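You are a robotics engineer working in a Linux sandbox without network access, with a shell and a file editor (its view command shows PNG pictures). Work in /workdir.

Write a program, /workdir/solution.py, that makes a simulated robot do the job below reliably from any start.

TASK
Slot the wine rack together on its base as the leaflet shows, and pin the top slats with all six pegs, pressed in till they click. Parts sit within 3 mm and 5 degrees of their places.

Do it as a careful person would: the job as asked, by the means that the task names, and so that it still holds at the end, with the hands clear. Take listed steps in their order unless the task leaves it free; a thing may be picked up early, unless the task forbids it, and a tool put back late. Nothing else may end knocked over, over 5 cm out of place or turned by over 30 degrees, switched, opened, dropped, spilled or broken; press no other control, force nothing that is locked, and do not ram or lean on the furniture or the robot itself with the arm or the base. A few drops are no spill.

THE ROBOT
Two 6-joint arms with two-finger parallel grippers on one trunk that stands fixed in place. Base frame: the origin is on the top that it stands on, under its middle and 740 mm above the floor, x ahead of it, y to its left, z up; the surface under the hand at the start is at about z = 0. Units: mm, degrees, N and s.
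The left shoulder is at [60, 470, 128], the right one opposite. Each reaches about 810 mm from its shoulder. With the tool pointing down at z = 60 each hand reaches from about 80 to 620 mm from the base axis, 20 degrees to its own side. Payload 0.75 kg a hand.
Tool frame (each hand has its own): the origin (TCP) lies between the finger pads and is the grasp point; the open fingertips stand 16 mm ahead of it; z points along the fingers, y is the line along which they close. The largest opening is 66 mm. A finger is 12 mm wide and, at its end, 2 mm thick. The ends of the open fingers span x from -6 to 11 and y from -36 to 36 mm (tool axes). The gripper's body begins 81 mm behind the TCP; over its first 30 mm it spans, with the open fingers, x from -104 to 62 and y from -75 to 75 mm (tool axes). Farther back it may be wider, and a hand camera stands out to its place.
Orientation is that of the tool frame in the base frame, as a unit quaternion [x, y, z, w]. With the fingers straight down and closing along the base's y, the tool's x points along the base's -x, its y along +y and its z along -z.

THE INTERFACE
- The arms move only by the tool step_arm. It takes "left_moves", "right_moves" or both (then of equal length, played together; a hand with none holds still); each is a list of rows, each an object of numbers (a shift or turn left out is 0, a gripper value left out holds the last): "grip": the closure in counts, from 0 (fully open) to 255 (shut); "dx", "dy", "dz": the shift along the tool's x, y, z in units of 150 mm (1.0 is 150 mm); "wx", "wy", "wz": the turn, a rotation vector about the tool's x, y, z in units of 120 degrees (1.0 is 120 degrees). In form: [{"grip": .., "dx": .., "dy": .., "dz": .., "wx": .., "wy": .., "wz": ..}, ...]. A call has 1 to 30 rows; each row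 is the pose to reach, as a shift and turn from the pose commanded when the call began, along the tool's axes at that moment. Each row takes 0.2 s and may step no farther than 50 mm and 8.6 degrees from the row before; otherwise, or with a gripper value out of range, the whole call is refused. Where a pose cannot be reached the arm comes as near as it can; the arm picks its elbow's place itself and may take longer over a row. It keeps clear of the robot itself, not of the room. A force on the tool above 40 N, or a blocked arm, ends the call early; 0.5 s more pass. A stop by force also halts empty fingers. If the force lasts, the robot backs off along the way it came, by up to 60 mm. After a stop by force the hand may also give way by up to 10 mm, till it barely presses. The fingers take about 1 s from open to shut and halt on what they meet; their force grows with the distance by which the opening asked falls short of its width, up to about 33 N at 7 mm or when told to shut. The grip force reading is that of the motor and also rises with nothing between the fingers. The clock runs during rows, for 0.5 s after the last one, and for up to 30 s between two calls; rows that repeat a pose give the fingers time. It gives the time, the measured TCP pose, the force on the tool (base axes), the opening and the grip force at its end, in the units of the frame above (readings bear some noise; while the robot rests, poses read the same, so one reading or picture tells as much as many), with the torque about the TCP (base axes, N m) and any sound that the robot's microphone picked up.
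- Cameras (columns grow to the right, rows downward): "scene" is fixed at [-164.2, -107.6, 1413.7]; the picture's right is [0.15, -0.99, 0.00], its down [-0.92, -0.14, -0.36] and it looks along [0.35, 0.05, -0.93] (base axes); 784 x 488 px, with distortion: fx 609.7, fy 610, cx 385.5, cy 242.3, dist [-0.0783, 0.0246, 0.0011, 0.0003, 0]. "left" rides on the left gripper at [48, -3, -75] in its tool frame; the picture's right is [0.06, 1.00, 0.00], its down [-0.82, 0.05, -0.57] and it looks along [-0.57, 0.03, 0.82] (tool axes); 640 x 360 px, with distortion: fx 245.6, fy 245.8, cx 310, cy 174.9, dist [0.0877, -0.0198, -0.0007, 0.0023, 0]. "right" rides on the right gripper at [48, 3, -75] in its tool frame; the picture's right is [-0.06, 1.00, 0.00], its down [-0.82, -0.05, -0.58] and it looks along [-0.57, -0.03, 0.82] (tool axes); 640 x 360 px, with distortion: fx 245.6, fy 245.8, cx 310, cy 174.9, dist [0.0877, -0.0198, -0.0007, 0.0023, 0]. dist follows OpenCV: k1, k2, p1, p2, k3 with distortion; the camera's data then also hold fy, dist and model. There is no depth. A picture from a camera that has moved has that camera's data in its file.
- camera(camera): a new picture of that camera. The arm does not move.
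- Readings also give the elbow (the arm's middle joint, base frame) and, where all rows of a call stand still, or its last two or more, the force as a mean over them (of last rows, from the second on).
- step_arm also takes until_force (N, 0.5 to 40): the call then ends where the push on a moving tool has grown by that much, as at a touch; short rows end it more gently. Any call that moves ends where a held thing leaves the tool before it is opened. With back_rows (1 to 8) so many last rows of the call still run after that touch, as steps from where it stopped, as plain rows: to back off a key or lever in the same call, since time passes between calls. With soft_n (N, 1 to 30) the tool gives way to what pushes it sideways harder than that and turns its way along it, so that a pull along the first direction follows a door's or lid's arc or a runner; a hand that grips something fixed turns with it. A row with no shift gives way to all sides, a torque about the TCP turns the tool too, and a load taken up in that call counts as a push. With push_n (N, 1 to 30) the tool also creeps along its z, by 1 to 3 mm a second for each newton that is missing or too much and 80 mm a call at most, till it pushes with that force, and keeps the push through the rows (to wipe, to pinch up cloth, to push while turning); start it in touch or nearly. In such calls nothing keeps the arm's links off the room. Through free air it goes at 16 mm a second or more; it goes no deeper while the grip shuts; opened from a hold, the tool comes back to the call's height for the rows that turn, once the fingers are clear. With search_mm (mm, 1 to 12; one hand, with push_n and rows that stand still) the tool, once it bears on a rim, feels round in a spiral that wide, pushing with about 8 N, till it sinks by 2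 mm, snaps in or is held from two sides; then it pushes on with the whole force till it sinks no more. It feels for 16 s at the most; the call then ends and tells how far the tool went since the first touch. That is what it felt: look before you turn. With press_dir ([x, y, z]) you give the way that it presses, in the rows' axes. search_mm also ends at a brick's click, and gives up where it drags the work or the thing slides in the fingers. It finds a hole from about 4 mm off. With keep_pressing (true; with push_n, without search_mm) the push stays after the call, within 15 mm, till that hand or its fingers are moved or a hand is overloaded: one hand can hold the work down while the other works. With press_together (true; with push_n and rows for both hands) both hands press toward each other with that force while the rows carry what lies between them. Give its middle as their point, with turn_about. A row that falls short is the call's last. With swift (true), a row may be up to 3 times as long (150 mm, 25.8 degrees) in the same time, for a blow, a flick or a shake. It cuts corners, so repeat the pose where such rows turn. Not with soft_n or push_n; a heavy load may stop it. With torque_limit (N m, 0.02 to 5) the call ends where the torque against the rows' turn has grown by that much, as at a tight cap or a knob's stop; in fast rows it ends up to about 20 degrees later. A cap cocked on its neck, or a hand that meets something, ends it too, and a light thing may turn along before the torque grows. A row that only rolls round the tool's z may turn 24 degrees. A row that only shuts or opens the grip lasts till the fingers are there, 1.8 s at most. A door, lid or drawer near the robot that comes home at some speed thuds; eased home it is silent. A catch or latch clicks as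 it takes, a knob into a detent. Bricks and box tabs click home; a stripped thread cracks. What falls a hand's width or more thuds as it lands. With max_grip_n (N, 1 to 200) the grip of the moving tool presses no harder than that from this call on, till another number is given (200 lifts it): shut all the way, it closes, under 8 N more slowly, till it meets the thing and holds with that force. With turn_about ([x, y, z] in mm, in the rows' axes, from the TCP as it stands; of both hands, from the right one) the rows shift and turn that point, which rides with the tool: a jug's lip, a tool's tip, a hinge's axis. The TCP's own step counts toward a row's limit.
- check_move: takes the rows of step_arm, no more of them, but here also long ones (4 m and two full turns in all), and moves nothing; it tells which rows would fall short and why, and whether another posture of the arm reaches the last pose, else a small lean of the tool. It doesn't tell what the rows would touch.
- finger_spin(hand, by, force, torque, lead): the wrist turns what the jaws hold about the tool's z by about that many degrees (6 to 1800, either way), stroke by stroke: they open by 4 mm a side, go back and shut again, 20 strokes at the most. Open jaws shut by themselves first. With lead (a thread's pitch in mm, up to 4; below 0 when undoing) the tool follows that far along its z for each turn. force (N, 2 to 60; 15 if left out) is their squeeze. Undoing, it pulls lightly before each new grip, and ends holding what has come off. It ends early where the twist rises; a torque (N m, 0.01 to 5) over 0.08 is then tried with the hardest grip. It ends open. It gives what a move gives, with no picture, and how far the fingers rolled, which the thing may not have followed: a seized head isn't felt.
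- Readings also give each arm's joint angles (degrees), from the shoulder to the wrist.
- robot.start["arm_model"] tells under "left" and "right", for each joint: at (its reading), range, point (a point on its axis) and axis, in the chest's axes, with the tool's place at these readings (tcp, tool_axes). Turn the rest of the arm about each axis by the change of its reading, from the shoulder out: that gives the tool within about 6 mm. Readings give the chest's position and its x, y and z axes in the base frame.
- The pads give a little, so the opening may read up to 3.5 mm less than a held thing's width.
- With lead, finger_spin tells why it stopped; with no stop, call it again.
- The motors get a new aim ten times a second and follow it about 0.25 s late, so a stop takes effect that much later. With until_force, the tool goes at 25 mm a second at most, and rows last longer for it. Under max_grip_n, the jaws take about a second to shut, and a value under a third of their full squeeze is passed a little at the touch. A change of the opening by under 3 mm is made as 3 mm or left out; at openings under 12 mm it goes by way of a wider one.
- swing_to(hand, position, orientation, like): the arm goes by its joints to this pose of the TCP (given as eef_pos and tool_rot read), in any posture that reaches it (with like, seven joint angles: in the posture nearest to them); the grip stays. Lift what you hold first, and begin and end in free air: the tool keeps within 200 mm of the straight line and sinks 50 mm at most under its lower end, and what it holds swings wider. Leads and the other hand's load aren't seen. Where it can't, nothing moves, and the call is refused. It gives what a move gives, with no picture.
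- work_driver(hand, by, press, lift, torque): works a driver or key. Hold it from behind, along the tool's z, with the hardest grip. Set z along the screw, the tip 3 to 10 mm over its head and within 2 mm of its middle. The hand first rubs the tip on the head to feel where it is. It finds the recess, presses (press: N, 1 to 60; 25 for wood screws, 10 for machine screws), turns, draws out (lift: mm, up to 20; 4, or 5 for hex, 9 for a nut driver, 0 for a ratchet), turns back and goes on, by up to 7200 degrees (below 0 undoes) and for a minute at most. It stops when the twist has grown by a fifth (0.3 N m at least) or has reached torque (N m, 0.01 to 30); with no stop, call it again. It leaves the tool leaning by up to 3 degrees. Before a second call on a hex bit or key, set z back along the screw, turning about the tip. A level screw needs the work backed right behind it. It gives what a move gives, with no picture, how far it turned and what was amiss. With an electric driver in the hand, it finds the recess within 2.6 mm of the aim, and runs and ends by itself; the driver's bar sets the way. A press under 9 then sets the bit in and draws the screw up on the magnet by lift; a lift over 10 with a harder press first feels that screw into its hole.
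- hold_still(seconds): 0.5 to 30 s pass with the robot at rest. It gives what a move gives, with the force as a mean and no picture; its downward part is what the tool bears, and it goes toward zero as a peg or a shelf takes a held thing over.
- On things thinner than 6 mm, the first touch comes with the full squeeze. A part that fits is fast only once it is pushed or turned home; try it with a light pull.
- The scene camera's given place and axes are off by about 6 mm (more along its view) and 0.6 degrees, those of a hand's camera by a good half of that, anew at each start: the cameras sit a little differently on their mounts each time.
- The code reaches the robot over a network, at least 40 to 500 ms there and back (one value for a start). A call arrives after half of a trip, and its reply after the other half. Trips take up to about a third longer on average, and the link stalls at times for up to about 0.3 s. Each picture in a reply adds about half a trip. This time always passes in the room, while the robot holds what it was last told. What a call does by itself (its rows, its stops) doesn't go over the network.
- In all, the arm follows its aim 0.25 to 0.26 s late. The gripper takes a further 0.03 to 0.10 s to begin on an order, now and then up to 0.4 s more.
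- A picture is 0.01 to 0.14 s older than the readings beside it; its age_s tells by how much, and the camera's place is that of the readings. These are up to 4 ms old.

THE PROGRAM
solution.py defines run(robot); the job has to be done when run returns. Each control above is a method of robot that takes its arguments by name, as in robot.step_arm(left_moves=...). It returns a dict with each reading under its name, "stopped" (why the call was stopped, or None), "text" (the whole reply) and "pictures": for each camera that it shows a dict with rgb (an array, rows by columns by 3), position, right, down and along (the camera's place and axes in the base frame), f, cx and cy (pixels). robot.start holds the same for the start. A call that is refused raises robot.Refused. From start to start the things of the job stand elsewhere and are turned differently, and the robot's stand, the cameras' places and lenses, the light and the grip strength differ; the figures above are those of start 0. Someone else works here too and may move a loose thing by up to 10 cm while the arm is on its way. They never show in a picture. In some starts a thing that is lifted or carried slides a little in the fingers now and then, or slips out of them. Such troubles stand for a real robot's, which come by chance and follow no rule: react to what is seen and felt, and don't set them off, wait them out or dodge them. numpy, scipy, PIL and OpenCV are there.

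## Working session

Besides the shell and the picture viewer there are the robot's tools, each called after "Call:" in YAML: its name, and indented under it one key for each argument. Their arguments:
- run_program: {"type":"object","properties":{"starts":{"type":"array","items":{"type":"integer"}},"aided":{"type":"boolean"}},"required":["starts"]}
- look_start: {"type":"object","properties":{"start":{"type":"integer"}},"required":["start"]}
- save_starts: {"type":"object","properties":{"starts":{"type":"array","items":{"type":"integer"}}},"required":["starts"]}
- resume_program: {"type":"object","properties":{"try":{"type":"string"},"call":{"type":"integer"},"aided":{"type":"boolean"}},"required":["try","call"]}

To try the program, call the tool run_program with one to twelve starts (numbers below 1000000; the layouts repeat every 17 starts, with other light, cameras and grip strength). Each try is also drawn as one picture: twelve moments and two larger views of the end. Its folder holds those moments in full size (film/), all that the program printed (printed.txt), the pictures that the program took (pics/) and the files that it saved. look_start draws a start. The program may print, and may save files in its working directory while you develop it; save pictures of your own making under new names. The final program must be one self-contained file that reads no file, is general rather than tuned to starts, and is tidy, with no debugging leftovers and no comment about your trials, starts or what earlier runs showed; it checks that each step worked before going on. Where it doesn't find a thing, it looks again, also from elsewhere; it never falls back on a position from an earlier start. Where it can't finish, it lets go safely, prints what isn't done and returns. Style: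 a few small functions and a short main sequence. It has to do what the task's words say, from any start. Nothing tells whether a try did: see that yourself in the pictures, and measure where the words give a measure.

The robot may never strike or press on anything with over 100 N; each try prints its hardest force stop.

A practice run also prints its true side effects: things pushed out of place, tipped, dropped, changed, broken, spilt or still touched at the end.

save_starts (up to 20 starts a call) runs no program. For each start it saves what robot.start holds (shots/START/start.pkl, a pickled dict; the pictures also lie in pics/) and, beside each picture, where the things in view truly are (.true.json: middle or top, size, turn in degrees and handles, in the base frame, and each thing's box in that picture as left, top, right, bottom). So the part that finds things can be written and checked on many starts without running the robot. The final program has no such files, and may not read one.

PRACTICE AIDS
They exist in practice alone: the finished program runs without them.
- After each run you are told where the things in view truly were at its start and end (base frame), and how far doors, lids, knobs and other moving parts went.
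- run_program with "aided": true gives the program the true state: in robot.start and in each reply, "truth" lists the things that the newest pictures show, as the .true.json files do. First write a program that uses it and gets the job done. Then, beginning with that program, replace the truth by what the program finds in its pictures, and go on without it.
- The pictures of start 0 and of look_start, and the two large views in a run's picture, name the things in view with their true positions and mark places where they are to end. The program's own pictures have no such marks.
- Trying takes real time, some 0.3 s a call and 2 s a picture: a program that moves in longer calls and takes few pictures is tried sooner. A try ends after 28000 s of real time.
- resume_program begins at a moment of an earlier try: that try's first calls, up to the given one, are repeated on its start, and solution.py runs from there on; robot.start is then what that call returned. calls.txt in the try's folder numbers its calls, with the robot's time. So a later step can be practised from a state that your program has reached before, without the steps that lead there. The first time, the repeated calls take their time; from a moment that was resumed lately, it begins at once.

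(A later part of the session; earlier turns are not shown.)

```bash
cd /workdir; cat src/f_plan.py src/g_rack.py
```

```text
# ---------------------------------------------------------------- keeping clear

def cloud(hull, spacing):
    """Points spread over the skin of a convex solid."""
    corners = hull.corners
    points = (corners + np.linspace(0, 1, 41)[:, None, None, None] * (corners[:, None] - corners)).reshape(-1, 3)
    points = points[hull.distance(points) > -1]
    return np.vstack([corners, points[np.unique(np.round(points / spacing), axis=0, return_index=True)[1]]])


FINGER_CLOUDS = [cloud(hull, 11) for hull in FINGERS]
HAND_CLOUDS = [cloud(hull, 14) for frame, hull in LINKS if frame == 5]
ARM_CLOUDS = [(frame, cloud(hull, 32)) for frame, hull in LINKS if 1 < frame < 5]
TABLE = [(box_hull((-60, -900, -300), (900, 900, -3)), np.eye(4))]
FIXTURES = [(box_hull(low, high), np.eye(4)) for low, high in (
    ((815, -900, 0), (900, 900, 900)), ((-300, 780, 0), (900, 900, 900)), ((-300, -900, 0), (900, -780, 900)),
    ((-300, -50, 0), (48, 50, 900)), ((-300, -200, 250), (0, 200, 900)))] + [
    (round_hull([(radius, 0), (radius, height)]), shift(60, y))
    for y in (470, -470) for radius, height in ((108, 12), (68, 78), (52, 160))]


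def hand(tools, opening):
    """The pieces of a hand at these poses, fingers first, each as points, poses and extra room wanted."""
    fingers = [(points, tools @ shift(0, side * opening / 2), 0) for points, side in zip(FINGER_CLOUDS, (1, -1))]
    return fingers + [(points, tools, 3) for points in HAND_CLOUDS]


def bodies(arm, q, opening, load=None):
    """The moving pieces of an arm in these postures. Its load may slide down in the fingers."""
    F = arm.frames(q)
    out = hand(F[5], opening) + [(points, F[frame], 10) for frame, points in ARM_CLOUDS]
    return out + [(load.kind.points, shift(0, 0, -slide) @ F[5] @ arm.grip, -slide / 4) for slide in (0, 36) if load]


class Room:
    """Posed solids to keep clear of."""

    def __init__(self, solids):
        self.solids = [solid for solid, _ in solids]
        self.into = inverse(np.array([T @ solid.T for solid, T in solids]))
        self.low, self.high = (np.array([[getattr(s, end)] for s in self.solids]) for end in ('low', 'high'))

    def gaps(self, pieces, enough=25.0):
        """How near the pieces come to anything, for each of their poses."""
        gap = np.full(len(pieces[0][1]), enough)
        for points, poses, extra in pieces:
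            middle = (points.min(0) + points.max(0)) / 2
            local = (poses @ np.r_[middle, 1] @ np.swapaxes(self.into, 1, 2))[..., :3]
            rough = norm(local - np.clip(local, self.low, self.high)) - norm(points - middle).max() - extra
            for k in np.flatnonzero((rough < gap).any(1)):
                near = np.flatnonzero((rough[k] < gap) & (gap > 0))
                A = self.into[k] @ poses[near]
                exact = self.solids[k].distance(points @ np.swapaxes(A[:, :3, :3], 1, 2) + A[:, None, :3, 3])
                gap[near] = np.minimum(gap[near], exact.min(1) - extra)
        return gap


OWN_FOOT = Room([(round_hull([(r, -128), (r, top)]), np.eye(4)) for r, top in ((123, -35), (53, 48))])
LEVERS = np.array([10, 10, 8, 4, 5, 2.5])


def allowed(q, opening):
    """The robot keeps a hand away from the foot of its arm, and goes by its readings in that."""
    return OWN_FOOT.gaps(hand(chain(q)[5], opening), 1.0) > 0


def between(a, b, step=10.0):
    return np.linspace(a, b, 2 + int(norm((b - a) * LEVERS) / step))


def stopovers(arm, ends, spread, count=150):
    """Random postures above both ends of a way and in between."""
    far = RANDOM.uniform(0, 1, (count, 1, 1))
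    moves = far * (RANDOM.normal(0, 45 * spread, (count, 2, 3)) + [0, 0, 220])
    backed = arm.frames(ends)[5] @ shift(0, 0, -100 * far[..., 0] * RANDOM.uniform(0, 1, (count, 2)))
    above = arm.solve(shift(*np.moveaxis(moves, -1, 0)) @ backed)
    first, last = np.where(np.isnan(above), ends, above).swapaxes(0, 1)
    q = (first + RANDOM.uniform(-0.1, 1.1, (3, count, 1)) * (last - first)).reshape(-1, 6)
    q = np.vstack([*above, q + spread * RANDOM.normal([0, -12, -8, 0, 0, 0], [6, 14, 14, 8, 12, 15], q.shape)])
    return q[np.all((q > LOWEST) & (q < HIGHEST), 1)]


def way_out(arm, start, gaps):
    """Postures that lead from the start, by short steps, up and away to where there is more room."""
    way = [start]
    for _ in range(20):
        near = np.clip(way[-1] + 20 * unit(RANDOM.normal(size=(50, 6))) / LEVERS, LOWEST, HIGHEST)
        moved = arm.frames(near)[5][:, :3, 3] - arm.frames(start)[5][:3, 3]
        way.append(near[np.argmax(gaps(near) + 0.12 * norm(moved) + 0.06 * moved[:, 2])])
    return np.array(way[1:])


def shortest_way(nodes, passable):
    """Indices that lead from node 0 to node 1, trying each link only when it is wanted."""
    lengths, checked = norm((nodes[:, None] - nodes) * LEVERS) + 1, set()
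    lengths[lengths > np.sort(lengths, 1)[:, :20].max(1, keepdims=True)] = np.inf
    for _ in range(150):
        before, way = dijkstra(lengths, directed=False, indices=1, return_predecessors=True)[1], [0]
        while before[way[-1]] >= 0:
            way.append(before[way[-1]])
        blocked = [link for link in zip(way, way[1:]) if link not in checked and not passable(*nodes[list(link)])]
        checked.update(zip(way, way[1:]))
        if not blocked:
            return way[:len(way) * (len(way) > 1)]
        for a, b in blocked:
            lengths[a, b] = lengths[b, a] = np.inf


def cut_corners(way, passable):
    kept = [0]
    while kept[-1] < len(way) - 1:
        kept.append(next(k for k in range(len(way) - 1, kept[-1], -1)
                         if k == kept[-1] + 1 or passable(way[kept[-1]], way[k])))
    return way[kept]


def route(arm, goal, room, shunned=None):
    """Postures that lead the arm to the goal clear of the room, and its load clear of what is shunned.
    Less room is asked for near the two ends and near the ways out from them."""
    ends = np.array([arm.q, goal])

    def gaps(q):
        pieces = bodies(arm, q, arm.width, arm.load)
        return np.minimum(room.gaps(pieces), shunned.gaps(pieces[-1:]) if shunned else np.inf)

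    def clear(q):
        away = norm((q[:, None] - tight) * LEVERS)
        wanted = np.minimum(0.7 * np.maximum(tight_gaps, 0) + 0.06 * away, tight_gaps + 0.4 * away).min(1)
        return (gaps(q) >= wanted.clip(max=21) - 1) & (allowed(q, arm.width) | (away[:, :2].min(1) < 25))

    def passable(a, b):
        return clear(between(a, b)).all()

    if np.isnan(goal).any():
        raise NoWay('out of reach of the %s arm' % arm.name)
    tight, tight_gaps, outlets = ends, gaps(ends), ends
    if tight_gaps[1] < -2:
        raise NoWay('no room for the %s arm' % arm.name)
    if passable(*ends):
        return ends
    for spread in (0.7, 1.0, 1.0, 1.5, 2.0):
        q = stopovers(arm, outlets, spread)
        nodes = np.vstack([tight, q[clear(q)]])
        way = shortest_way(nodes, passable)
        if way:
            return cut_corners(nodes[way], passable)
        exits = np.array([way_out(arm, end, gaps) for end in ends])
        outlets, exits = exits[:, -1], exits.reshape(-1, 6)
        tight = np.vstack([ends, exits[gaps(exits) > min(4, gaps(ends).min())]])
        tight_gaps = gaps(tight)
    raise NoWay('no way for the %s arm' % arm.name)


# ---------------------------------------------------------------- choosing grasps

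HOVER = 55.0


def backed_off(tool):
    """Where the empty hand comes from and goes back to."""
    return tool @ shift(12 * tool[..., 2, 0], 0, 12 * tool[..., 2, 2] - 38)


def lifted(tool):
    return shift(0, 0, HOVER) @ tool


def over_table(tools):
    """The tool poses, raised where the fingertips would meet the table."""
    tips = tools[..., 2, :] @ np.array([(x, y, 16, 1) for x in TIP_X + TIP_WIDTH / 2 * np.array([-1, 1])
                                        for y in (-10, 10)]).T
    return shift(0, 0, np.maximum(1 - tips.min(-1), 0)) @ tools


def clears_table(tools, openings):
    return (tools[:, 2, 2] < 0.1) & (Room(TABLE).gaps(hand(over_table(tools), openings), 3.0) > 2.5)


class Holds:
    """Ways to hold one kind of part. Each family gives the fingertips' poses in the part's frame, the part's
    thickness there, the opening, the cost, and whether the hold is too rough for anything but moving the part."""

    def __init__(self, kind, *families):
        tools = np.vstack([family[0] for family in families]) @ shift(-TIP_X, 0, -16)
        columns = np.hstack([np.broadcast_arrays(*family[1:]) for family in families])
        room, pieces = Room([(solid, np.eye(4)) for solid in kind.solids]), hand(tools, columns[1])
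        free = (room.gaps(pieces[:2]) > 0.6) & (room.gaps(pieces[2:]) > 3)
        self.tools, self.rough = tools[free], columns[3, free] > 0
        self.thickness, self.openings, self.costs = columns[:3, free]

    def suit(self, T):
        """Tells which holds keep the hand off the table for a part at T."""
        return clears_table(T @ self.tools, self.openings)


def face_holds(kind, offsets):
    """Rails and boards are held well down their faces; where it is tight, nearer to the top and opened less."""
    x, lean, spin, way = combinations(offsets, np.arange(-60, 61, 10.0), (0, 180), range(3))
    depth, reach, opening, cost = np.array([(30, 16, 28, 0), (17, 16, 28, 1), (12, 11, 23, 3)])[way].T
    tips = pointing(x, 0, kind.high[2] - depth, 0, lean, spin) @ shift(0, 0, reach)
    return tips, 15, opening, (lean / 40) ** 2 + (x / 40) ** 2 + cost, False


def ear_holds(kind, notch_at):
    """One that lies flat is held by a corner, with one finger in the notch next to it."""
    end, lean, spin = combinations((-1, 1), np.arange(15, 61, 5.0), (0, 180))
    ear, (y, z) = kind.high[0] - notch_at - 8, TIP_WIDTH / 2 * np.array([f(np.radians(lean)) for f in (np.cos, np.sin)])
    tips = turn('x', -90) @ pointing(end * (kind.high[0] - ear / 2), y - 7, z - 6, -90, lean, spin)
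    sides = [turn('z', a) @ T for a in (0, 180) for T in [np.eye(4), kind.flip][:1 + (kind in REVERSIBLE)]]
    return np.vstack([T @ tips for T in sides]), ear, ear + 8, np.tile((lean / 40) ** 2, len(sides)) + 6, True


def slat_holds():
    x, lean, spin = combinations((-112, -90, -60, -30, 0, 30, 60, 90, 112), np.arange(-60, 61, 10.0), (0, 180))
    tips = pointing(x, 0, 2 + TIP_WIDTH / 2 * np.abs(np.sin(np.radians(lean))), 0, lean, spin)
    return tips, 40, 49, (lean / 40) ** 2 + (x / 40) ** 2, np.abs(x) > 60


def peg_holds():
    """Pegs are held by the head. Held askew, by the shaft or end to end, one can only be brought nearer."""
    ways = [(32.5, skew, 28, abs(skew) / 10) for skew in range(-20, 21, 10)]
    ways += [(15, skew, 22 + abs(skew) / 4, 2 + (skew / 30) ** 2) for skew in range(-60, 61, 10)]
    ways += [(19.5, skew, 50, 3 + abs(abs(skew) - 90) / 5) for skew in (-80, -70, 70, 80, 90)]
    way, back, lean, spin = combinations(range(len(ways)), (0, 180), np.arange(0, 56, 5.0), (0, 180))
    along, skew, opening, cost = np.array(ways)[way].T
    x, _, z = apply(PEG.rest, along[:, None] * [0, 0, 1]).T
    beyond = (z - 1.5 - TIP_WIDTH / 2 * np.sin(np.radians(lean))) / np.cos(np.radians(lean))
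    tips = pointing(x, 0, z, 180 + skew + back, lean, spin) @ shift(0, 0, beyond)
    rough = (cost > 0) | (back > 0) | (lean < 10)
    return inverse(PEG.rest) @ tips, 16, opening, ((lean - 30 * ~rough) / 40) ** 2 + cost, rough


HOLDS = {RAIL: Holds(RAIL, face_holds(RAIL, (-84, 0, 84)), ear_holds(RAIL, HALF_SPAN)),
         **{kind: Holds(kind, face_holds(kind, (-30, 0, 30)), ear_holds(kind, RAIL_GAP)) for kind in (NOTCHED, DRILLED)},
         SLAT: Holds(SLAT, slat_holds()), PEG: Holds(PEG, peg_holds())}


def rate(arm, tools, openings, room=None):
    """How awkward it is to come to each of these tool poses; infinite where it cannot be done."""
    shape, tools = tools.shape[:-2], tools.reshape(-1, 4, 4)
    q = arm.solve(np.array([tools, shift(0, 0, 14) @ tools, lifted(tools), backed_off(tools)]))
    cost = (6 / (np.minimum(q - LOWEST, HIGHEST - q).min(0) + 3)).sum(1) + np.ptp(q, axis=0).max(1) / 30
    able = np.ptp(q, axis=0).max(1) < 35
    if room and able.any():
        q, opening = q[:, able].reshape(-1, 6), np.tile(np.broadcast_to(openings, shape).ravel()[able], 4)
        gap = (room.gaps(bodies(arm, q, opening), 8.0) * allowed(q, opening)).reshape(4, -1).min(0)
        cost[able] += np.where(gap > 2.5, 2 / np.maximum(gap - 2, 0.5), np.inf)
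    return np.where(able, cost, np.inf).reshape(shape)


def rate_holds(arm, kind, poses, room, chosen):
    """For each pose of a part and each hold, what it costs; holds not chosen are left infinite."""
    holds = HOLDS[kind]
    costs = np.full((len(poses), len(holds.costs)), np.inf)
    costs[:, chosen] = rate(arm, poses[:, None] @ holds.tools[chosen], holds.openings[chosen], room)
    return costs + holds.costs / 2


# ---------------------------------------------------------------- the rack

def board_slots(z):
    return shift(np.array([-HALF_SPAN, HALF_SPAN]), 0, z) @ turn('z', 90)


RAIL_ROWS, SLAT_ROWS = np.array([-RAIL_GAP, RAIL_GAP]), np.array([-SLAT_PITCH, 0, SLAT_PITCH])
STAGES = [(kind, list(slots)) for kind, slots in (
    (RAIL, shift(0, RAIL_ROWS, 20)), (NOTCHED, board_slots(60)), (RAIL, shift(0, RAIL_ROWS, 120)),
    (DRILLED, board_slots(160)), (SLAT, shift(0, SLAT_ROWS, 233)),
    (PEG, shift(*combinations((-HALF_SPAN, HALF_SPAN), SLAT_ROWS), 219)))]
PEG_PROUD, PEG_TOP = 12.0, np.array([0, 0, 38.0])  # a peg that stands less proud has its tip in the board
OVER_RACK = box_hull((-85, -75, 0), (85, 75, 900))


def joints(xs, ys, z):
    return np.stack(combinations(xs, ys, [z]), 1)


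# Where each kind of part bears on what lies under it, and where it bears the next ones.
ENDS = (-HALF_SPAN, HALF_SPAN)
FEET = {RAIL: joints(ENDS, 0, 8), NOTCHED: joints(RAIL_ROWS, 0, 8), DRILLED: joints(RAIL_ROWS, 0, 8),
        SLAT: joints(ENDS, 0, 0), PEG: joints(0, 0, 20)}
SEATS = {BASE: joints(ENDS, RAIL_ROWS, 28), RAIL: joints(ENDS, 0, 48), NOTCHED: joints(RAIL_ROWS, 0, 68),
         DRILLED: joints(SLAT_ROWS, 0, 73), SLAT: joints(ENDS, 0, 12)}


def fitted_slot(scene, kind, slot):
    """The pose of a slot, going by where the parts under it truly are. A peg goes midway between its two holes."""
    T = scene.base.T @ slot
    seats = np.vstack([apply(part.T, SEATS[part.kind]) for part in scene.rack() if part.kind in SEATS])
    seats = apply(inverse(T), seats)
    off = np.array([sorted(seats - foot, key=norm)[:1 + (kind is PEG)] for foot in FEET[kind]]).mean(1)
    off *= norm(off)[:, None] < 5
    skew = (off[-1, 1] - off[0, 1]) / (np.ptp(FEET[kind][:, 0]) + 1e-9)
    return T @ shift(*off.mean(0)) @ turn('z', np.degrees(skew))


def misfit(scene, part, slot):
    """How far the part's feet are from their seats, along the slot's axes."""
    feet = apply(inverse(fitted_slot(scene, part.kind, slot)) @ part.T, FEET[part.kind])
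    return np.abs(feet[np.argsort(feet[:, 0])] - FEET[part.kind]).max(0)


def sits_in(scene, part, slot):
    """Tells whether the part is in the slot. A slat's holes have to line up; a peg only has to stand in its hole."""
    tolerance = {SLAT: (1.9, 2.5, 1.8), PEG: (3.5, 3.5, PEG_PROUD + 8)}.get(part.kind, (3.5, 3.5, 2))
    return part.T is not None and np.all(misfit(scene, part, slot) < tolerance)


def claim_slots(scene):
    """Notes the parts that turn out to sit in a slot."""
    for kind, slots in STAGES:
        for part in [part for part in scene.loose() if part.kind is kind]:
            for slot in slots:
                if sits_in(scene, part, slot) and not any(p.slot is slot for p in scene.known([part])):
                    part.slot, part.home = slot, kind is not PEG


def turned_about(kind, T):
    """The poses in which a part of this kind is let go in the slot T."""
    if kind is PEG:
        return T @ shift(0, 0, PEG_PROUD) @ turn('z', np.arange(0, 360, 15.0))
    return T @ turn('z', np.array([0, 180.0]))


class Carry:
    """A plan to take a part with one hold and to let it go at a pose."""

    def __init__(self, cost, arm, part, hold, goal, slot=None):
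        self.cost, self.arm, self.part, self.goal, self.slot = cost, arm, part, goal, slot
        holds = HOLDS[part.kind]
        self.tool, self.thickness, self.opening = holds.tools[hold], holds.thickness[hold], holds.openings[hold]


def cheapest(plans):
    return min((plan for plan in plans if plan and plan.cost < np.inf), key=lambda plan: plan.cost, default=None)


def rate_picks(scene, part, solids, rough=False):
    """For each arm and hold, what it costs to take the part; holds like those that have failed cost more."""
    holds = HOLDS[part.kind]
    chosen = (~holds.rough | rough) & holds.suit(part.T)
    costs = {arm: rate_holds(arm, part.kind, part.T[None], scene.room(arm, solids), chosen)[0] for arm in scene.arms}
    for arm, tool in part.failed_holds:
        costs[arm] += 2 * (norm(untwist(inverse(tool) @ holds.tools)) < 22)
    return costs


def rate_slot(scene, kind, slot, solids):
    """For each arm and hold, the cost of the best way to put a part into this slot, and its pose then."""
    poses, out = turned_about(kind, scene.base.T @ slot), {}
    for arm in scene.arms:
        costs = rate_holds(arm, kind, poses, scene.room(arm, solids), ~HOLDS[kind].rough)
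        out[arm] = costs.min(0), poses[costs.argmin(0)]
    return out


def plan_carry(scene, parts, slots):
    """The easiest way to get one of the parts into one of the slots, or else to where that is easier."""
    kind, solids, plans = parts[0].kind, scene.solids(), []
    places = [rate_slot(scene, kind, slot, solids) for slot in slots]
    for part in parts:
        for arm, pick in rate_picks(scene, part, scene.solids([part])).items():
            for slot, (place, poses) in zip(slots, (rated[arm] for rated in places)):
                hold = np.argmin(pick + place)
                plans.append(Carry(pick[hold] + place[hold], arm, part, hold, poses[hold], slot))
    best = cheapest(plans)
    if best and best.cost < 9:
        return best
    return cheapest([best] + [plan_relay(scene, part, places, scene.solids([part])) for part in parts])


def rests(kind):
    """The ways to set a part down, best first. A drilled board that lay flat can only be stood on its end."""
    upright = [kind.rest, kind.rest @ kind.flip][:1 + (kind in REVERSIBLE)]
    return upright + [kind.lying(turn('y', angle)) for angle in (90, -90) if kind is DRILLED]


def free_spots(scene, kind, rest, solids):
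    """Poses on the table that have room for a part, and how crowded they are."""
    x, y, heading = RANDOM.uniform((110, -420, 0), (560, 420, 360), (6000, 3)).T
    spots = shift(x, y) @ turn('z', heading) @ rest
    gaps = Room(FIXTURES + solids).gaps([(kind.points[::3], spots, 0)], 40.0)
    return spots[gaps > 12], 20 / gaps[gaps > 12]


def plan_aside(scene, arm):
    """Where the arm can best set down what it holds."""
    for rest in rests(arm.load.kind) + [arm.load.kind.lying(shift(*-arm.load.T[:3, 3]) @ arm.load.T)]:
        if clears_table(rest @ inverse(arm.grip)[None], arm.width + 10):
            spots, crowding = free_spots(scene, arm.load.kind, rest, scene.solids())
            tools = over_table(spots @ inverse(arm.grip))
            costs = crowding + norm(tools[:, :3, 3] - arm.pose()[:3, 3]) / 200
            best = np.argsort(costs + rate(arm, tools, 0))[:400]
            costs = costs[best] + rate(arm, tools[best], arm.width + 10, scene.room(arm, scene.solids()))
            if costs.min(initial=np.inf) < np.inf:
                return spots[best[np.argmin(costs)]]
    raise NoWay('no room to set the %s down' % arm.load.kind.name)


def plan_relay(scene, part, places, later):
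    """A move to a spot on the table from which, amid the later solids, the part can go to one of the places."""
    holds, plans = HOLDS[part.kind], []
    picks = rate_picks(scene, part, scene.solids([part]), rough=True)
    for rest in rests(part.kind):
        onward = {arm: np.min([rated[arm][0] for rated in places], 0) for arm in scene.arms}
        if part.kind is DRILLED and rest[2, 2] < 0.7:
            if abs(part.T[2, 1]) < 0.5:
                break
            onward = dict.fromkeys(scene.arms, np.where(holds.suit(rest) & ~holds.rough, holds.costs, np.inf))
        first = {arm: np.where(holds.suit(rest), cost, np.inf) for arm, cost in picks.items()}
        if min(cost.min() for cost in first.values()) < np.inf:
            plans.append(best_spot(scene, part, rest, first, onward, later))
    return cheapest(plans)


def best_spot(scene, part, rest, first, onward, later):
    """The move to the spot that best suits one of the first holds and one of the onward ones."""
    kind, others = part.kind, scene.solids([part])
    spots, crowding = free_spots(scene, kind, rest, others + later)

    def leg(costs, poses, solids):
        best = {arm: (cost <= np.sort(cost)[5]) & (cost < np.inf) for arm, cost in costs.items()}
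        return np.array([cost + rate_holds(arm, kind, poses, solids and scene.room(arm, solids), best[arm])
                         for arm, cost in costs.items()])

    def total(chosen, now, then):
        rest_of_way = leg(onward, kind.righted(spots[chosen]), then).min((0, 2)) + crowding[chosen]
        return leg(first, spots[chosen], now) + rest_of_way[:, None]

    for batch in np.array_split(np.argsort(total(slice(None), None, None).min((0, 2)))[:720], 6):
        costs = total(batch, others, later)
        if costs.min(initial=np.inf) < np.inf:
            arm, spot, hold = np.unravel_index(np.argmin(costs), costs.shape)
            return Carry(0.7 * costs.min() + 4, scene.arms[arm], part, hold, spots[batch[spot]])


def fingertip_ways():
    """Poses of the shut hand whose lowest point is at the origin."""
    tools = pointing(0, 0, 0, *combinations(np.arange(0, 360, 15.0), np.arange(0, 71, 10.0), (0, 90, 180, 270)))
    corners = joints((TIP_X - TIP_WIDTH / 2, TIP_X + TIP_WIDTH / 2), (-2, 2), 16) @ np.swapaxes(tools[:, :3, :3], 1, 2)
    lowest = corners[..., 2:] < corners[..., 2:].min(1, keepdims=True) + 0.3
    tools[:, :3, 3] = -(corners * lowest).sum(1) / lowest.sum(1)
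    return tools


def plan_touch(scene, points, part):
    """The arm and the way in which its shut fingertips best get to all these points, the first clear of the part."""
    ways = fingertip_ways()
    tools = shift(*points.T[..., None]) @ ways
    costs = np.array([np.maximum(rate(arm, tools[0], 0, scene.room(arm, scene.solids())),
                                 rate(arm, tools[1:], 0, scene.room(arm, scene.solids([part]))).max(0))
                      + 8 * (1 + ways[:, 2, 2]) for arm in scene.arms])
    if costs.min() == np.inf:
        raise NoWay('the %s cannot be touched' % part.kind.name)
    arm, way = np.unravel_index(np.argmin(costs), costs.shape)
    return scene.arms[arm], ways[way]


def pushes(scene, part, count=1500):
    """Random pushes on the sides of a part: the fingertips' paths, and about where the part would then be."""
    E = part.kind.edges
    points, normals = apply(part.T, np.r_[E[:, :3], E[:, :3]]), np.r_[E[:, 6:9], E[:, 9:12]] @ part.T[:3, :3].T
    bottom = points[:, 2].min()
    k = RANDOM.choice(np.flatnonzero((np.abs(normals[:, 2]) < 0.7) & (points[:, 2] < bottom + 5)), count)
    at, length = np.c_[points[k, :2], np.full(count, bottom + 4)], RANDOM.uniform(20, 90, count)
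    way = turn('z', np.degrees(np.arctan2(-normals[k, 1], -normals[k, 0])) + RANDOM.uniform(-20, 20, count))[:, :3, 0]
    lever = at - part.middle()
    angle = np.degrees(length * np.cross(lever, way)[:, 2] / (norm(lever) ** 2 + points[:, :2].var(0).sum()))
    paths = at[:, None] + way[:, None] * np.c_[np.full(count, -10), length / 2, length][..., None]
    goals = shift(*paths[:, 2].T) @ turn('z', angle * RANDOM.uniform(0.5, 1, count)) @ shift(*-at.T) @ part.T
    return paths[np.abs(angle) < 40], goals[np.abs(angle) < 40]


def plan_push(scene, part):
    """A push that leaves the part easier to take: the arm, its first and last pose, and the part's pose then."""
    (paths, goals), kind = pushes(scene, part), part.kind
    solids = scene.solids([other for other in scene.parts if other is part or other.kind is PEG])
    room, poses = Room(FIXTURES + solids), np.r_[part.T[None], goals]
    gaps, fingers = room.gaps([(kind.points, poses, 0)]), room.gaps([(joints(0, 0, 25), shift(*paths[:, 0].T), 0)])
    free = np.flatnonzero((gaps[1:] > min(gaps[0] - 1, 3)) & (fingers > 20))[:150]
    costs = [rate_holds(arm, kind, goals[free], scene.room(arm, solids), HOLDS[kind].suit(part.T)) for arm in scene.arms]
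    costs = np.min(costs, (0, 2), initial=20) - room.gaps([(kind.middle[None], goals[free], 0)], 120.0) / 20
    for k in free[np.argsort(costs)]:
        with contextlib.suppress(NoWay):
            arm, way = plan_touch(scene, paths[k], part)
            return arm, shift(*paths[k, 0]) @ way, shift(*paths[k, 2]) @ way, goals[k]
    raise NoWay('the %s cannot be pushed free' % kind.name)


def plan_clearing(scene, part):
    """A move for a part that has fallen over or would be hard to get at once the rack has grown, else None."""
    order = [kind for kind, _ in STAGES]
    staying = [s for p in scene.known() if p.kind not in order[:order.index(part.kind) + 1] for s in p.solids()]
    slots = [T for kind, slots in STAGES if kind is part.kind for T in slots]
    height = slots[-1][2, 3] + part.kind.high[2]
    later = staying + [(box_hull((-135, -95, 0), (135, 95, height)), scene.base.T)]
    now, then = (min(cost.min() for cost in rate_picks(scene, part, solids, True).values()) for solids in (staying, later))
    if then > now + 1 or part.fallen():
        return plan_relay(scene, part, [rate_slot(scene, part.kind, T, staying) for T in slots], later)
```

```bash
cd /workdir; cat src/h_robot.py
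```

```text
# ---------------------------------------------------------------- moving and looking

def efforts(postures):
    """For each step of a path, the share of the longest row that it takes."""
    T = chain(postures)[5]
    steps = untwist(inverse(T[:-1]) @ T[1:])
    return np.maximum(norm(steps[:, :3]) / 49, norm(steps[:, 3:]) / 8.4)


def resample(values, marks, wanted):
    return np.array([np.interp(wanted, marks, column) for column in values.T]).T


def spread_rows(paths, pace):
    """Equally many postures along each path, closer together at both ends."""
    paths = [np.vstack([between(a, b, 4.0) for a, b in zip(path, path[1:])]) for path in paths]
    marks = [np.r_[0, np.cumsum(efforts(path) + 1e-6)] for path in paths]
    counts = np.arange(1, int(max(mark[-1] for mark in marks) / pace) + 4)
    progress = np.cumsum(np.minimum(np.minimum(counts, counts[::-1]), 3))
    return [resample(path, mark, mark[-1] * progress / progress[-1]) for path, mark in zip(paths, marks)]


class Rig:
    """The robot, driven by the true geometry that the scene holds."""

    def __init__(self, robot):
        self.robot, self.scene, self.last_sight, self.clicks = robot, Scene(robot.start), {}, 0
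        self.arms = self.scene.arms

    def ask(self, control, **arguments):
        try:
            reply = getattr(self.robot, control)(**arguments)
        except self.robot.Refused as refusal:
            raise Trouble(str(refusal))
        self.clicks += 'snap' in reply['text']
        return reply

    def call(self, control, **arguments):
        reply = self.ask(control, **arguments)
        for arm in self.arms:
            arm.read(reply)
            if arm.load and arm.load.T is not None:
                arm.load.T = arm.pose() @ arm.grip
        return reply

    def swing(self, arm, command):
        """Goes to a posture by its joints; this also makes sure of what the arm is commanded to."""
        T = arm.as_read(command)
        self.call('swing_to', hand=arm.name, position=T[:3, 3].tolist(),
                  orientation=Rotation.from_matrix(T[:3, :3]).as_quat().tolist(), like=list(arm.angles))
        arm.command = command

    def play(self, commands):
        """Sends joint commands as rows; gives the last reply."""
        paths = {arm: np.vstack([arm.command, rows]) for arm, rows in commands.items()}
        pieces = np.ceil(np.max([efforts(path) for path in paths.values()], 0) + 1e-6).astype(int)
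        wanted = np.concatenate([k + np.arange(1, n + 1) / n for k, n in enumerate(pieces)])
        for chunk in np.array_split(wanted, 1 + len(wanted) // 21):
            moves = {}
            for arm, path in paths.items():
                rows = resample(path, np.arange(len(path)), chunk)
                steps = untwist(inverse(arm.as_read(arm.command)) @ arm.as_read(rows)) / np.repeat([150, 120], 3)
                moves[arm.name + '_moves'] = [dict(zip(('dx', 'dy', 'dz', 'wx', 'wy', 'wz'), s)) for s in steps.tolist()]
                arm.command = rows[-1]
            reply = self.call('step_arm', **moves)
            if reply['stopped'] or 'out of reach' in reply['text']:
                for arm in paths:
                    arm.command = arm.q if reply['stopped'] else arm.q + lag(arm.q, 0)
                raise Trouble('the arm was stopped: %s' % (reply['stopped'] or 'out of reach'))
        return reply

    def glide(self, paths, pace=0.7, free=True):
        """Takes arms along paths of postures. What is left over in free air is made up for from then on."""
        rows = spread_rows([np.vstack([arm.q, path]) for arm, path in paths.items()], pace)
        reply = self.play({arm: arm.commands_for(postures) for arm, postures in zip(paths, rows)})
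        for arm, postures in zip(paths, rows):
            arm.bias = np.clip(0.85 * arm.bias + 0.4 * free * np.abs(arm.ways) * (arm.q - postures[-1]), -0.4, 0.4)
        return reply

    def travel(self, arm, posture):
        """Goes to a posture. A peg is carried round the rack if it can be, as it would be lost in there."""
        scene = self.scene
        room = scene.room(arm, scene.solids(), scene.other(arm).q)
        if arm.load and arm.load.kind is PEG:
            with contextlib.suppress(NoWay):
                return self.glide({arm: route(arm, posture, room, Room([(OVER_RACK, scene.base.T)]))[1:]})
        return self.glide({arm: route(arm, posture, room)[1:]})

    def park(self, arm):
        if np.abs(arm.q - arm.parked()).max() > 3:
            self.travel(arm, arm.parked())

    def make_room(self, arm, postures):
        """Parks the other arm if it is in the way of these postures."""
        other = self.scene.other(arm)
        if Room(other.solids(other.q)).gaps(bodies(arm, postures, OPEN)).min() < 25:
            self.park(other)

    def straight(self, arm, T, pace=0.2, free=True):
        """Takes the tool straight to T, or most of the way where T is just out of reach."""
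        here = arm.pose()
        path = arm.solve(here @ twist(np.linspace(0, 1, 11)[1:, None] * untwist(inverse(here) @ T)))
        reached = np.argmax(np.r_[np.isnan(path).any(1), True])
        if reached < 5:
            raise NoWay('out of reach of the %s arm' % arm.name)
        return self.glide({arm: path[:reached]}, pace, free)

    def settle(self, arm, T, within=0.7, free=True):
        """Brings the tool to T as exactly as the joints allow; height and turn matter less."""
        for _ in range(5):
            here = arm.pose()
            error = np.r_[here[:3, 3] - T[:3, 3], untwist(inverse(T) @ here)[3:]]
            if norm(error * [1, 1, 0.4, 0.6, 0.6, 0.6]) < within:
                break
            self.straight(arm, T, free=free)

    def wiggle(self, arm, T):
        """Circles about T, so that what bears on a chamfer slides in."""
        k = np.arange(18)
        radius = np.minimum(3, 1.5 * np.minimum(k + 1, k[::-1]))
        path = arm.solve(shift(radius * np.cos(k * np.pi / 4), radius * np.sin(k * np.pi / 4)) @ T)
        if not np.isnan(path).any():
            self.play({arm: arm.commands_for(path)})

    def bear_down(self, arm, T, force):
        """Makes the fingertips, at T, push down with this force."""
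        above, q = arm.solve(shift(0, 0, np.array([10, 0])) @ T)
        ways = np.round(0.55 * np.clip((q - above) / NEGLIGIBLE, -1, 1))
        strain = joint_torques(q, HAND + 16, [0, 0, -force]) / STIFFNESS
        return self.play({arm: np.linspace(arm.command, q + lag(q, ways) - arm.bias + strain, 6)[1:]})

    def open_to(self, arm, width):
        if abs(width - arm.width) > 1.5 or not width:
            counts = round(float(np.clip((OPEN - width) / 0.26, 0, 255))) if width else 255
            self.call('step_arm', **{arm.name + '_moves': [{'grip': counts}]})

    def pictures(self, *owners):
        sights = []
        for owner in owners:
            picture = self.ask('camera', camera=owner.name)['pictures'][owner.name]
            sights.append(Sight(owner, picture, self.arms))
            self.last_sight[owner] = sights[-1]
            if self.scene.table_colour:
                sights[-1].classify(self.scene.table_colour[owner])
        return sights

    def look(self, *owners, doubtful=()):
        """Brings the scene up to date with new pictures."""
        traces = self.scene.follow(self.pictures(*owners), doubtful)
        for arm in self.arms:
            if arm.load and arm.load.T is not None:
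                arm.grip = inverse(arm.pose()) @ arm.load.T
        return traces

    def watch(self, arm, point, distance, part=None, keep_out=()):
        """Brings this arm's camera to where it has a good view of the point, or of the part there."""
        scene, other = self.scene, self.scene.other(arm)
        heading, lean, far, spin = combinations(np.arange(0, 360, 15.0), (25, 40, 52, 64, 76), (1, 1.25, 1.6), (0, 180))
        eyes = pointing(*point, heading, lean, spin) @ shift(0, 0, -distance * far) @ turn('y', 18)
        q = arm.solve(eyes @ shift(*-arm.mount[:3, 3]))
        able = np.flatnonzero(np.minimum(q - LOWEST, HIGHEST - q).min(1) > 4)
        room = scene.room(arm, scene.solids() + list(keep_out), other.q)
        able = able[(room.gaps(bodies(arm, q[able], OPEN), 30.0) >= 30) & allowed(q[able], OPEN)]
        crossing = norm(np.cross(unit(eyes[:, :3, 3] - point), unit(other.camera(other.q)[0][:3, 3] - point)))
        worth = (0.4 + crossing) / far * np.sin(np.radians(lean)) ** 0.3 - norm((q - arm.q) * LEVERS) / 5000
        if not part:
            worth -= hidden(point, eyes[:, :3, 3], scene.solids())
        able = able[np.argsort(-worth[able])][:24]
        if part:
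            worth[able] *= [self.view_of(part, arm, q[k]) * far[k] + 1 for k in able]
        self.open_to(arm, OPEN)
        for k in able[np.argsort(-worth[able])][:4]:
            try:
                return self.glide({arm: route(arm, q[k], room)[1:]})
            except NoWay:
                continue

    def view_of(self, part, arm, q):
        """How much of the part's edges the arm's camera would see from this posture."""
        sight = copy.copy(self.last_sight[arm])
        sight.q, sight.postures = q, [(a, q if a is arm else a.q) for a in self.arms]
        return agreement(self.scene.traces([sight], [part]))[1]
```

```bash
cd /workdir; cat src/i_job.py
```

```text
# ---------------------------------------------------------------- the steps of the job

# Places to look from, for the left arm: x, y, z, heading, lean and spin. The right arm mirrors them.
SURVEY = [(300, 260, 310, -40, 5, 0), (300, 210, 310, -50, 5, 0), (360, 290, 300, -90, 20, 0),
          (440, 230, 290, -10, 25, 0), (340, 340, 310, 0, 3, 0), (190, 250, 310, 0, -3, 0), (230, 220, 290, -140, 10, 0),
          (310, 420, 310, -90, 0, 0), (330, 450, 300, 70, 5, 0), (400, 300, 280, -25, 15, 172)]


def survey_posture(arm, place):
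    return unchain(inverse(arm.shoulder) @ pointing(*np.multiply(place, [1, arm.side, 1, arm.side, 1, arm.side])))


def survey(rig):
    """Looks over the table from many sides, learns the arms' true geometry and finds the parts."""
    scene = rig.scene
    sights = rig.pictures(scene.overview, *rig.arms)
    for arm in rig.arms:
        rig.swing(arm, survey_posture(arm, SURVEY[0]))
    for k, place in enumerate(SURVEY[1:]):
        rig.glide({arm: survey_posture(arm, place) for arm in rig.arms})
        sights += rig.pictures(*rig.arms, *[scene.overview] * (k in (4, 7)))
    rig.glide({arm: arm.parked() for arm in rig.arms})
    scene.learn_colours(sights)
    scene.find_base(sights)
    if scene.base.T is None:
        raise Trouble('the base was not found')
    scene.find(sights)
    scene.recalibrate_overview(sights)


def find_missing(rig):
    """Looks for the missing parts from ever more sides, first about where they were lost."""
    scene, sights = rig.scene, []
    unknown = [(box_hull((0, -700, 0), (800, 700, 80)), np.eye(4))]
    places = [part.last_seen.middle()[:2] for part in scene.missing() if part.last_seen][:2] * 2
    for place in [None] + places + [(350, 250), (350, -250), (520, -50), (170, 0), (250, 480), (300, -480)]:
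        for arm in rig.arms:
            rig.park(arm)
        overview = rig.pictures(scene.overview)
        if place is not None:
            for arm in rig.arms:
                rig.watch(arm, np.r_[RANDOM.normal(place, 25), 20], 280, keep_out=unknown)
        sights = sights[-8:] + rig.pictures(*rig.arms)
        scene.find(overview + sights)
        if not scene.missing():
            return
    scene.phantoms = []


def gripping(arm):
    """Tells whether the fingers are as far apart as their load makes them."""
    return arm.width > 3 if arm.load.kind is PEG else -5 < arm.width - arm.thickness < 2


def check_hold(arm):
    if not gripping(arm):
        raise Trouble('the %s is not in the hand' % arm.load.kind.name)


def look_before_taking(rig, arm, part):
    scene = rig.scene
    before = {other: other.middle() for other in scene.known() if other is part or other.kind is not PEG}
    scene.slide([part], 1.0)
    rig.look(arm, scene.overview)
    if part.T is None and part.kind is PEG:
        scene.phantoms.append((PEG, part.last_seen.middle()))
    if any(other.T is None or norm(other.middle() - place) > 8 for other, place in before.items()):
        raise Trouble('something has been moved')


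def fetch(rig, plan):
    """Takes the part and lifts it."""
    arm, part = plan.arm, plan.part
    rig.park(rig.scene.other(arm))
    rig.open_to(arm, plan.opening)
    rig.travel(arm, arm.solve(backed_off(part.T @ plan.tool)))
    look_before_taking(rig, arm, part)
    tool = over_table(part.T @ plan.tool)
    rig.settle(arm, backed_off(tool), 2.0)
    rig.straight(arm, shift(0, 0, 0.5) @ tool, free=False)
    rig.settle(arm, tool, 1.2, free=False)
    rig.open_to(arm, 0)
    arm.load, arm.grip, arm.thickness, part.slot = part, inverse(arm.pose()) @ part.T, plan.thickness, None
    arm.grip[1, 3] -= apply(arm.grip, plan.tool[:3, 3])[1]
    check_hold(arm)
    rig.straight(arm, lifted(arm.pose()))
    check_hold(arm)


def look_at_load(rig, arm, *owners, doubt=1.0):
    """Measures how the part sits in the fingers."""
    check_hold(arm)
    turning = 4.0 if arm.load.kind is PEG else 1.0
    spread = np.r_[1.5, 0.6, 1.5, turning * np.array([0.5, 1.5, 0.5])]
    rig.scene.belief.loosen([arm.load], doubt * spread, arm.pose())
    rig.look(arm, *owners, doubtful=[arm.load] * (doubt > 0.5))


def let_go(rig, arm):
    """Takes the strain out of the arm, so that it does not spring aside, then opens and backs off."""
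    rig.straight(arm, arm.pose(), free=False)
    arm.load = None
    rig.open_to(arm, min(arm.width + 9, OPEN))
    rig.straight(arm, backed_off(arm.pose()))


def bring(rig, arm, tool):
    """Carries the load to above this tool pose, and has the other arm watch it there."""
    part = arm.load
    height, distance = (30, 150) if part.kind is PEG else (HOVER, 240)
    rig.travel(arm, arm.solve(shift(0, 0, height) @ tool))
    check_hold(arm)
    rig.watch(rig.scene.other(arm), part.middle() - [0, 0, 0.7 * height], distance, part,
              arm.solids(arm.solve(tool)) + arm.solids(arm.solve(backed_off(tool))))


def put_down(rig, arm, spot):
    """Sets the held part on the table."""
    part, tool = arm.load, over_table(spot @ inverse(arm.grip))
    if part.kind is PEG:
        rig.travel(arm, arm.solve(lifted(tool)))
    else:
        bring(rig, arm, tool)
        look_at_load(rig, arm, rig.scene.other(arm))
    check_hold(arm)
    tool = over_table(shift(0, 0, -0.7 * (part.kind is not PEG)) @ spot @ inverse(arm.grip))
    rig.settle(arm, shift(0, 0, 7) @ tool, 1.5)
    rig.straight(arm, tool, 0.06, free=False)
    rig.scene.set_down(part, spot, 4.0 if part.kind is PEG else 2.0)
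    let_go(rig, arm)
    rig.look(arm, doubtful=[part])


def feed(rig, arm, slot):
    """Pushes the held peg on into the board. Where it misses the hole, it draws its slat along and tries there."""
    scene, peg = rig.scene, arm.load
    tool = shift(0, 0, 10 - misfit(scene, peg, slot)[2]) @ arm.pose()
    for along in (0, 2, -2, 3.5, -3.5):
        there = shift(*along * scene.base.T[:3, 0]) @ tool
        if along:
            rig.straight(arm, shift(0, 0, 2) @ arm.pose(), free=False)
            rig.straight(arm, shift(0, 0, 6) @ there, free=False)
        rig.bear_down(arm, there, 12)
        scene.jiggle(3)
        look_at_load(rig, arm, scene.other(arm))
        if misfit(scene, peg, slot)[2] < PEG_PROUD:
            return
    raise Trouble('the peg does not find the hole in the board')


def seat(rig, plan):
    """Lowers the held part into its slot while both cameras watch, and lets go once it is in."""
    scene, arm, part = rig.scene, plan.arm, plan.part
    other, in_slot = scene.other(arm), inverse(scene.base.T @ plan.slot) @ plan.goal
    entry = 18.0 if part.kind is PEG else 12.0

    def tool(height):
        return shift(0, 0, height) @ fitted_slot(scene, part.kind, plan.slot) @ in_slot @ inverse(arm.grip)

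    def is_in(doubt=1.0):
        scene.jiggle(3 * doubt)
        look_at_load(rig, arm, other, doubt=doubt)
        return sits_in(scene, part, plan.slot)

    def lower():
        if Room(scene.solids()).gaps(hand(np.array([tool(0), tool(entry)]), arm.width)).min() < -1:
            raise NoWay('the hand has no room at the rack')
        rig.settle(arm, tool(entry + 4), 1.5)
        if is_in(0.3):
            return True
        rig.settle(arm, tool(entry))
        rig.straight(arm, tool(-1.5), 0.06, free=False)
        if is_in():
            return True
        rig.wiggle(arm, tool(max(misfit(scene, part, plan.slot)[2] - PEG_PROUD * (part.kind is PEG) - 6, -1.5)))
        rig.straight(arm, tool(-1.5), 0.06, free=False)
        return is_in()

    bring(rig, arm, tool(0))
    for _ in range(3):
        if is_in() or lower():
            break
        rig.straight(arm, shift(0, 0, 20) @ arm.pose())
    else:
        raise Trouble('the %s does not go in' % part.kind.name)
    if part.kind is PEG:
        feed(rig, arm, plan.slot)
    part.slot = plan.slot
    let_go(rig, arm)
    scene.belief.loosen([part], np.array([1, 1, 1.5, 1, 1, 0.5]), part.T)
    rig.look(arm, other)
    if not sits_in(scene, part, plan.slot):
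        part.slot = None
        raise Trouble('the %s has not stayed in its place' % part.kind.name)
    part.home = part.kind is not PEG


def carry_out(rig, plan):
    try:
        fetch(rig, plan)
        if plan.slot is None:
            put_down(rig, plan.arm, plan.goal)
        else:
            seat(rig, plan)
    except Trouble:
        plan.part.failed_holds.append((plan.arm, plan.tool))
        raise


def press(rig, peg):
    """Pushes a peg that stands in its hole down with the shut fingertips till it clicks."""
    scene = rig.scene
    arm, way = plan_touch(scene, apply(scene.base.T @ peg.slot, PEG_TOP + [[0, 0, 26], [0, 0, 12], [0, 0, 0]]), peg)
    other, clicks = scene.other(arm), rig.clicks

    def tool(height):
        return shift(*apply(fitted_slot(scene, PEG, peg.slot), PEG_TOP + [0, 0, height])) @ way

    def height():
        return np.clip((arm.pose() - tool(0))[2, 3], 0, proud + 3.5)

    rig.make_room(arm, arm.solve(np.array([tool(0), tool(40), backed_off(tool(20))])))
    rig.open_to(arm, 0)
    rig.travel(arm, arm.solve(tool(40)))
    rig.watch(other, peg.middle(), 170, peg, arm.solids(arm.solve(tool(0))))
    rig.look(other)
    if peg.T is None:
        raise Trouble('the peg is gone')
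    proud = misfit(scene, peg, peg.slot)[2]
    rig.settle(arm, tool(proud + 5), 1.0)
    for force in (12, 22, 25, 28, 31):
        rig.bear_down(arm, tool(np.clip(height() - 3.5, 0, 10)), force)
        if rig.clicks > clicks:
            rig.bear_down(arm, tool(0), 22)
            break
    left = min(height(), proud)
    rig.straight(arm, tool(40))
    clicked = rig.clicks > clicks
    peg.T = fitted_slot(scene, PEG, peg.slot) @ shift(0, 0, 0 if clicked else left)
    scene.belief.forget(peg, np.diag([0.1, 0.1, 1, 0.1, 0.1, 0] if clicked else [1, 1, 16, 16, 16, 0]))
    peg.home = clicked
    rig.look(other, doubtful=[peg] * (not clicked))
    peg.home = clicked or peg.T is not None and misfit(scene, peg, peg.slot)[2] < 1.5
    if not peg.home:
        raise Trouble('the peg has not clicked')


def push_free(rig, part):
    """Pushes a part that no hand can get round to where there is more room."""
    scene = rig.scene
    arm, start, end, goal = plan_push(scene, part)
    rig.park(scene.other(arm))
    rig.open_to(arm, 0)
    rig.travel(arm, arm.solve(backed_off(start)))
    look_before_taking(rig, arm, part)
    rig.settle(arm, start, 2.0, free=False)
    rig.straight(arm, end, 0.1, free=False)
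    scene.set_down(part, goal, 8.0)
    rig.straight(arm, shift(*4 * unit(start[:3, 3] - end[:3, 3])) @ backed_off(end))
    rig.look(arm, scene.overview, doubtful=[part])


def withdraw(rig, arm):
    """Takes the hand out from among the parts, and up from whatever may stand unseen on the table."""
    with contextlib.suppress(NoWay):
        if Room(TABLE + rig.scene.solids()).gaps(bodies(arm, arm.q[None], arm.width, arm.load))[0] < 8:
            rig.straight(arm, (lifted if arm.load else backed_off)(arm.pose()))
    with contextlib.suppress(NoWay):
        if arm.pose()[2, 3] < 120:
            rig.travel(arm, arm.solve(shift(0, 0, 130 - arm.pose()[2, 3]) @ arm.pose()))
    rig.swing(arm, arm.command)


def recover(rig):
    """Gets both hands empty, parks them and looks at what has changed."""
    for arm in sorted(rig.arms, key=lambda arm: arm.load is not None):
        if arm.load and not gripping(arm):
            arm.load.lose()
            let_go(rig, arm)
        withdraw(rig, arm)
        if arm.load:
            put_down(rig, arm, plan_aside(rig.scene, arm))
        rig.park(arm)
    for arm in rig.arms:
        rig.park(arm)
    rig.look(rig.scene.overview, *rig.arms)


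def open_slots(scene):
    """The first kind of part that still has empty slots, and those slots."""
    for kind, slots in STAGES:
        free = [slot for slot in slots if not any(part.slot is slot for part in scene.known(scene.loose()))]
        if free:
            return kind, free
    return None, []


def clear_the_way(rig, seen):
    """Moves one of the parts that the growing rack would hide; tells whether there was one."""
    for part in rig.scene.loose():
        if part not in seen:
            seen.add(part)
            plan = part.slot is None and plan_clearing(rig.scene, part)
            if plan:
                carry_out(rig, plan)
                return True
    return False


def fill(rig, kind, slots):
    """Does one thing towards filling one of the slots."""
    parts = [part for part in rig.scene.loose() if part.kind is kind]
    standing = [part for part in parts if kind is PEG and part.slot is not None]
    if standing:
        return press(rig, standing[0])
    if not parts:
        find_missing(rig)
        raise Trouble('no %s was to be seen' % kind.name)
    plan = plan_carry(rig.scene, parts, slots)
    if plan:
        return carry_out(rig, plan)
    on_table = [part for part in parts if overlap(part, [rig.scene.base]) < -1 and part.middle()[2] < 45]
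    if not on_table:
        raise NoWay('no hand can get at the %s' % kind.name)
    push_free(rig, RANDOM.choice(on_table))


def build(rig):
    """Goes through the leaflet's steps; after any trouble it tidies up and looks again."""
    scene, sought, cleared, troubles, shaken = rig.scene, set(), {}, 0, False
    for _ in range(150):
        try:
            if shaken:
                recover(rig)
            if not sought.issuperset(scene.missing()):
                find_missing(rig)
            if any(part.slot is not None and part.kind is not PEG for part in scene.loose()):
                inspect(rig)
            shaken, sought = False, set(scene.missing())
            claim_slots(scene)
            kind, slots = open_slots(scene)
            if not slots:
                return
            if kind is PEG or not clear_the_way(rig, cleared.setdefault(slots[0][2, 3], set())):
                fill(rig, kind, slots)
            if len(open_slots(scene)[1]) != len(slots):
                troubles = 0
        except Trouble as trouble:
            print('Trying again, as', trouble)
            troubles, shaken, cleared = troubles + 1, True, {}
            if troubles > 8:
                return


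def inspect(rig):
    """Looks the rack over from two sides, and notes which parts are truly in their places."""
    scene = rig.scene
    for arm in rig.arms:
        rig.watch(arm, apply(scene.base.T, np.array([0, 0, 200.0])), 280)
    for part in scene.rack()[1:]:
        scene.belief.loosen([part], np.array([1, 1, 1.5, 0.3, 0.3, 0.3]), part.T)
    rig.look(*rig.arms)
    for part in scene.rack()[1:]:
        part.home = misfit(scene, part, part.slot).max() < 3 and (part.home or part.kind is not PEG)
    for part in scene.loose():
        part.slot = None


def leave(rig):
    """Sets down whatever is still held and takes the hands away."""
    for _ in range(3):
        with contextlib.suppress(Trouble):
            return recover(rig)


def run(robot):
    rig = Rig(robot)
    try:
        survey(rig)
        build(rig)
        inspect(rig)
    except Trouble as trouble:
        print('Giving up, as', trouble)
    leave(rig)
    undone = [part.kind.name for part in rig.scene.parts if part.kind in HOLDS and not part.home]
    print('Not in place: ' + ', '.join(undone) if undone else 'The rack is built and pinned.')
```

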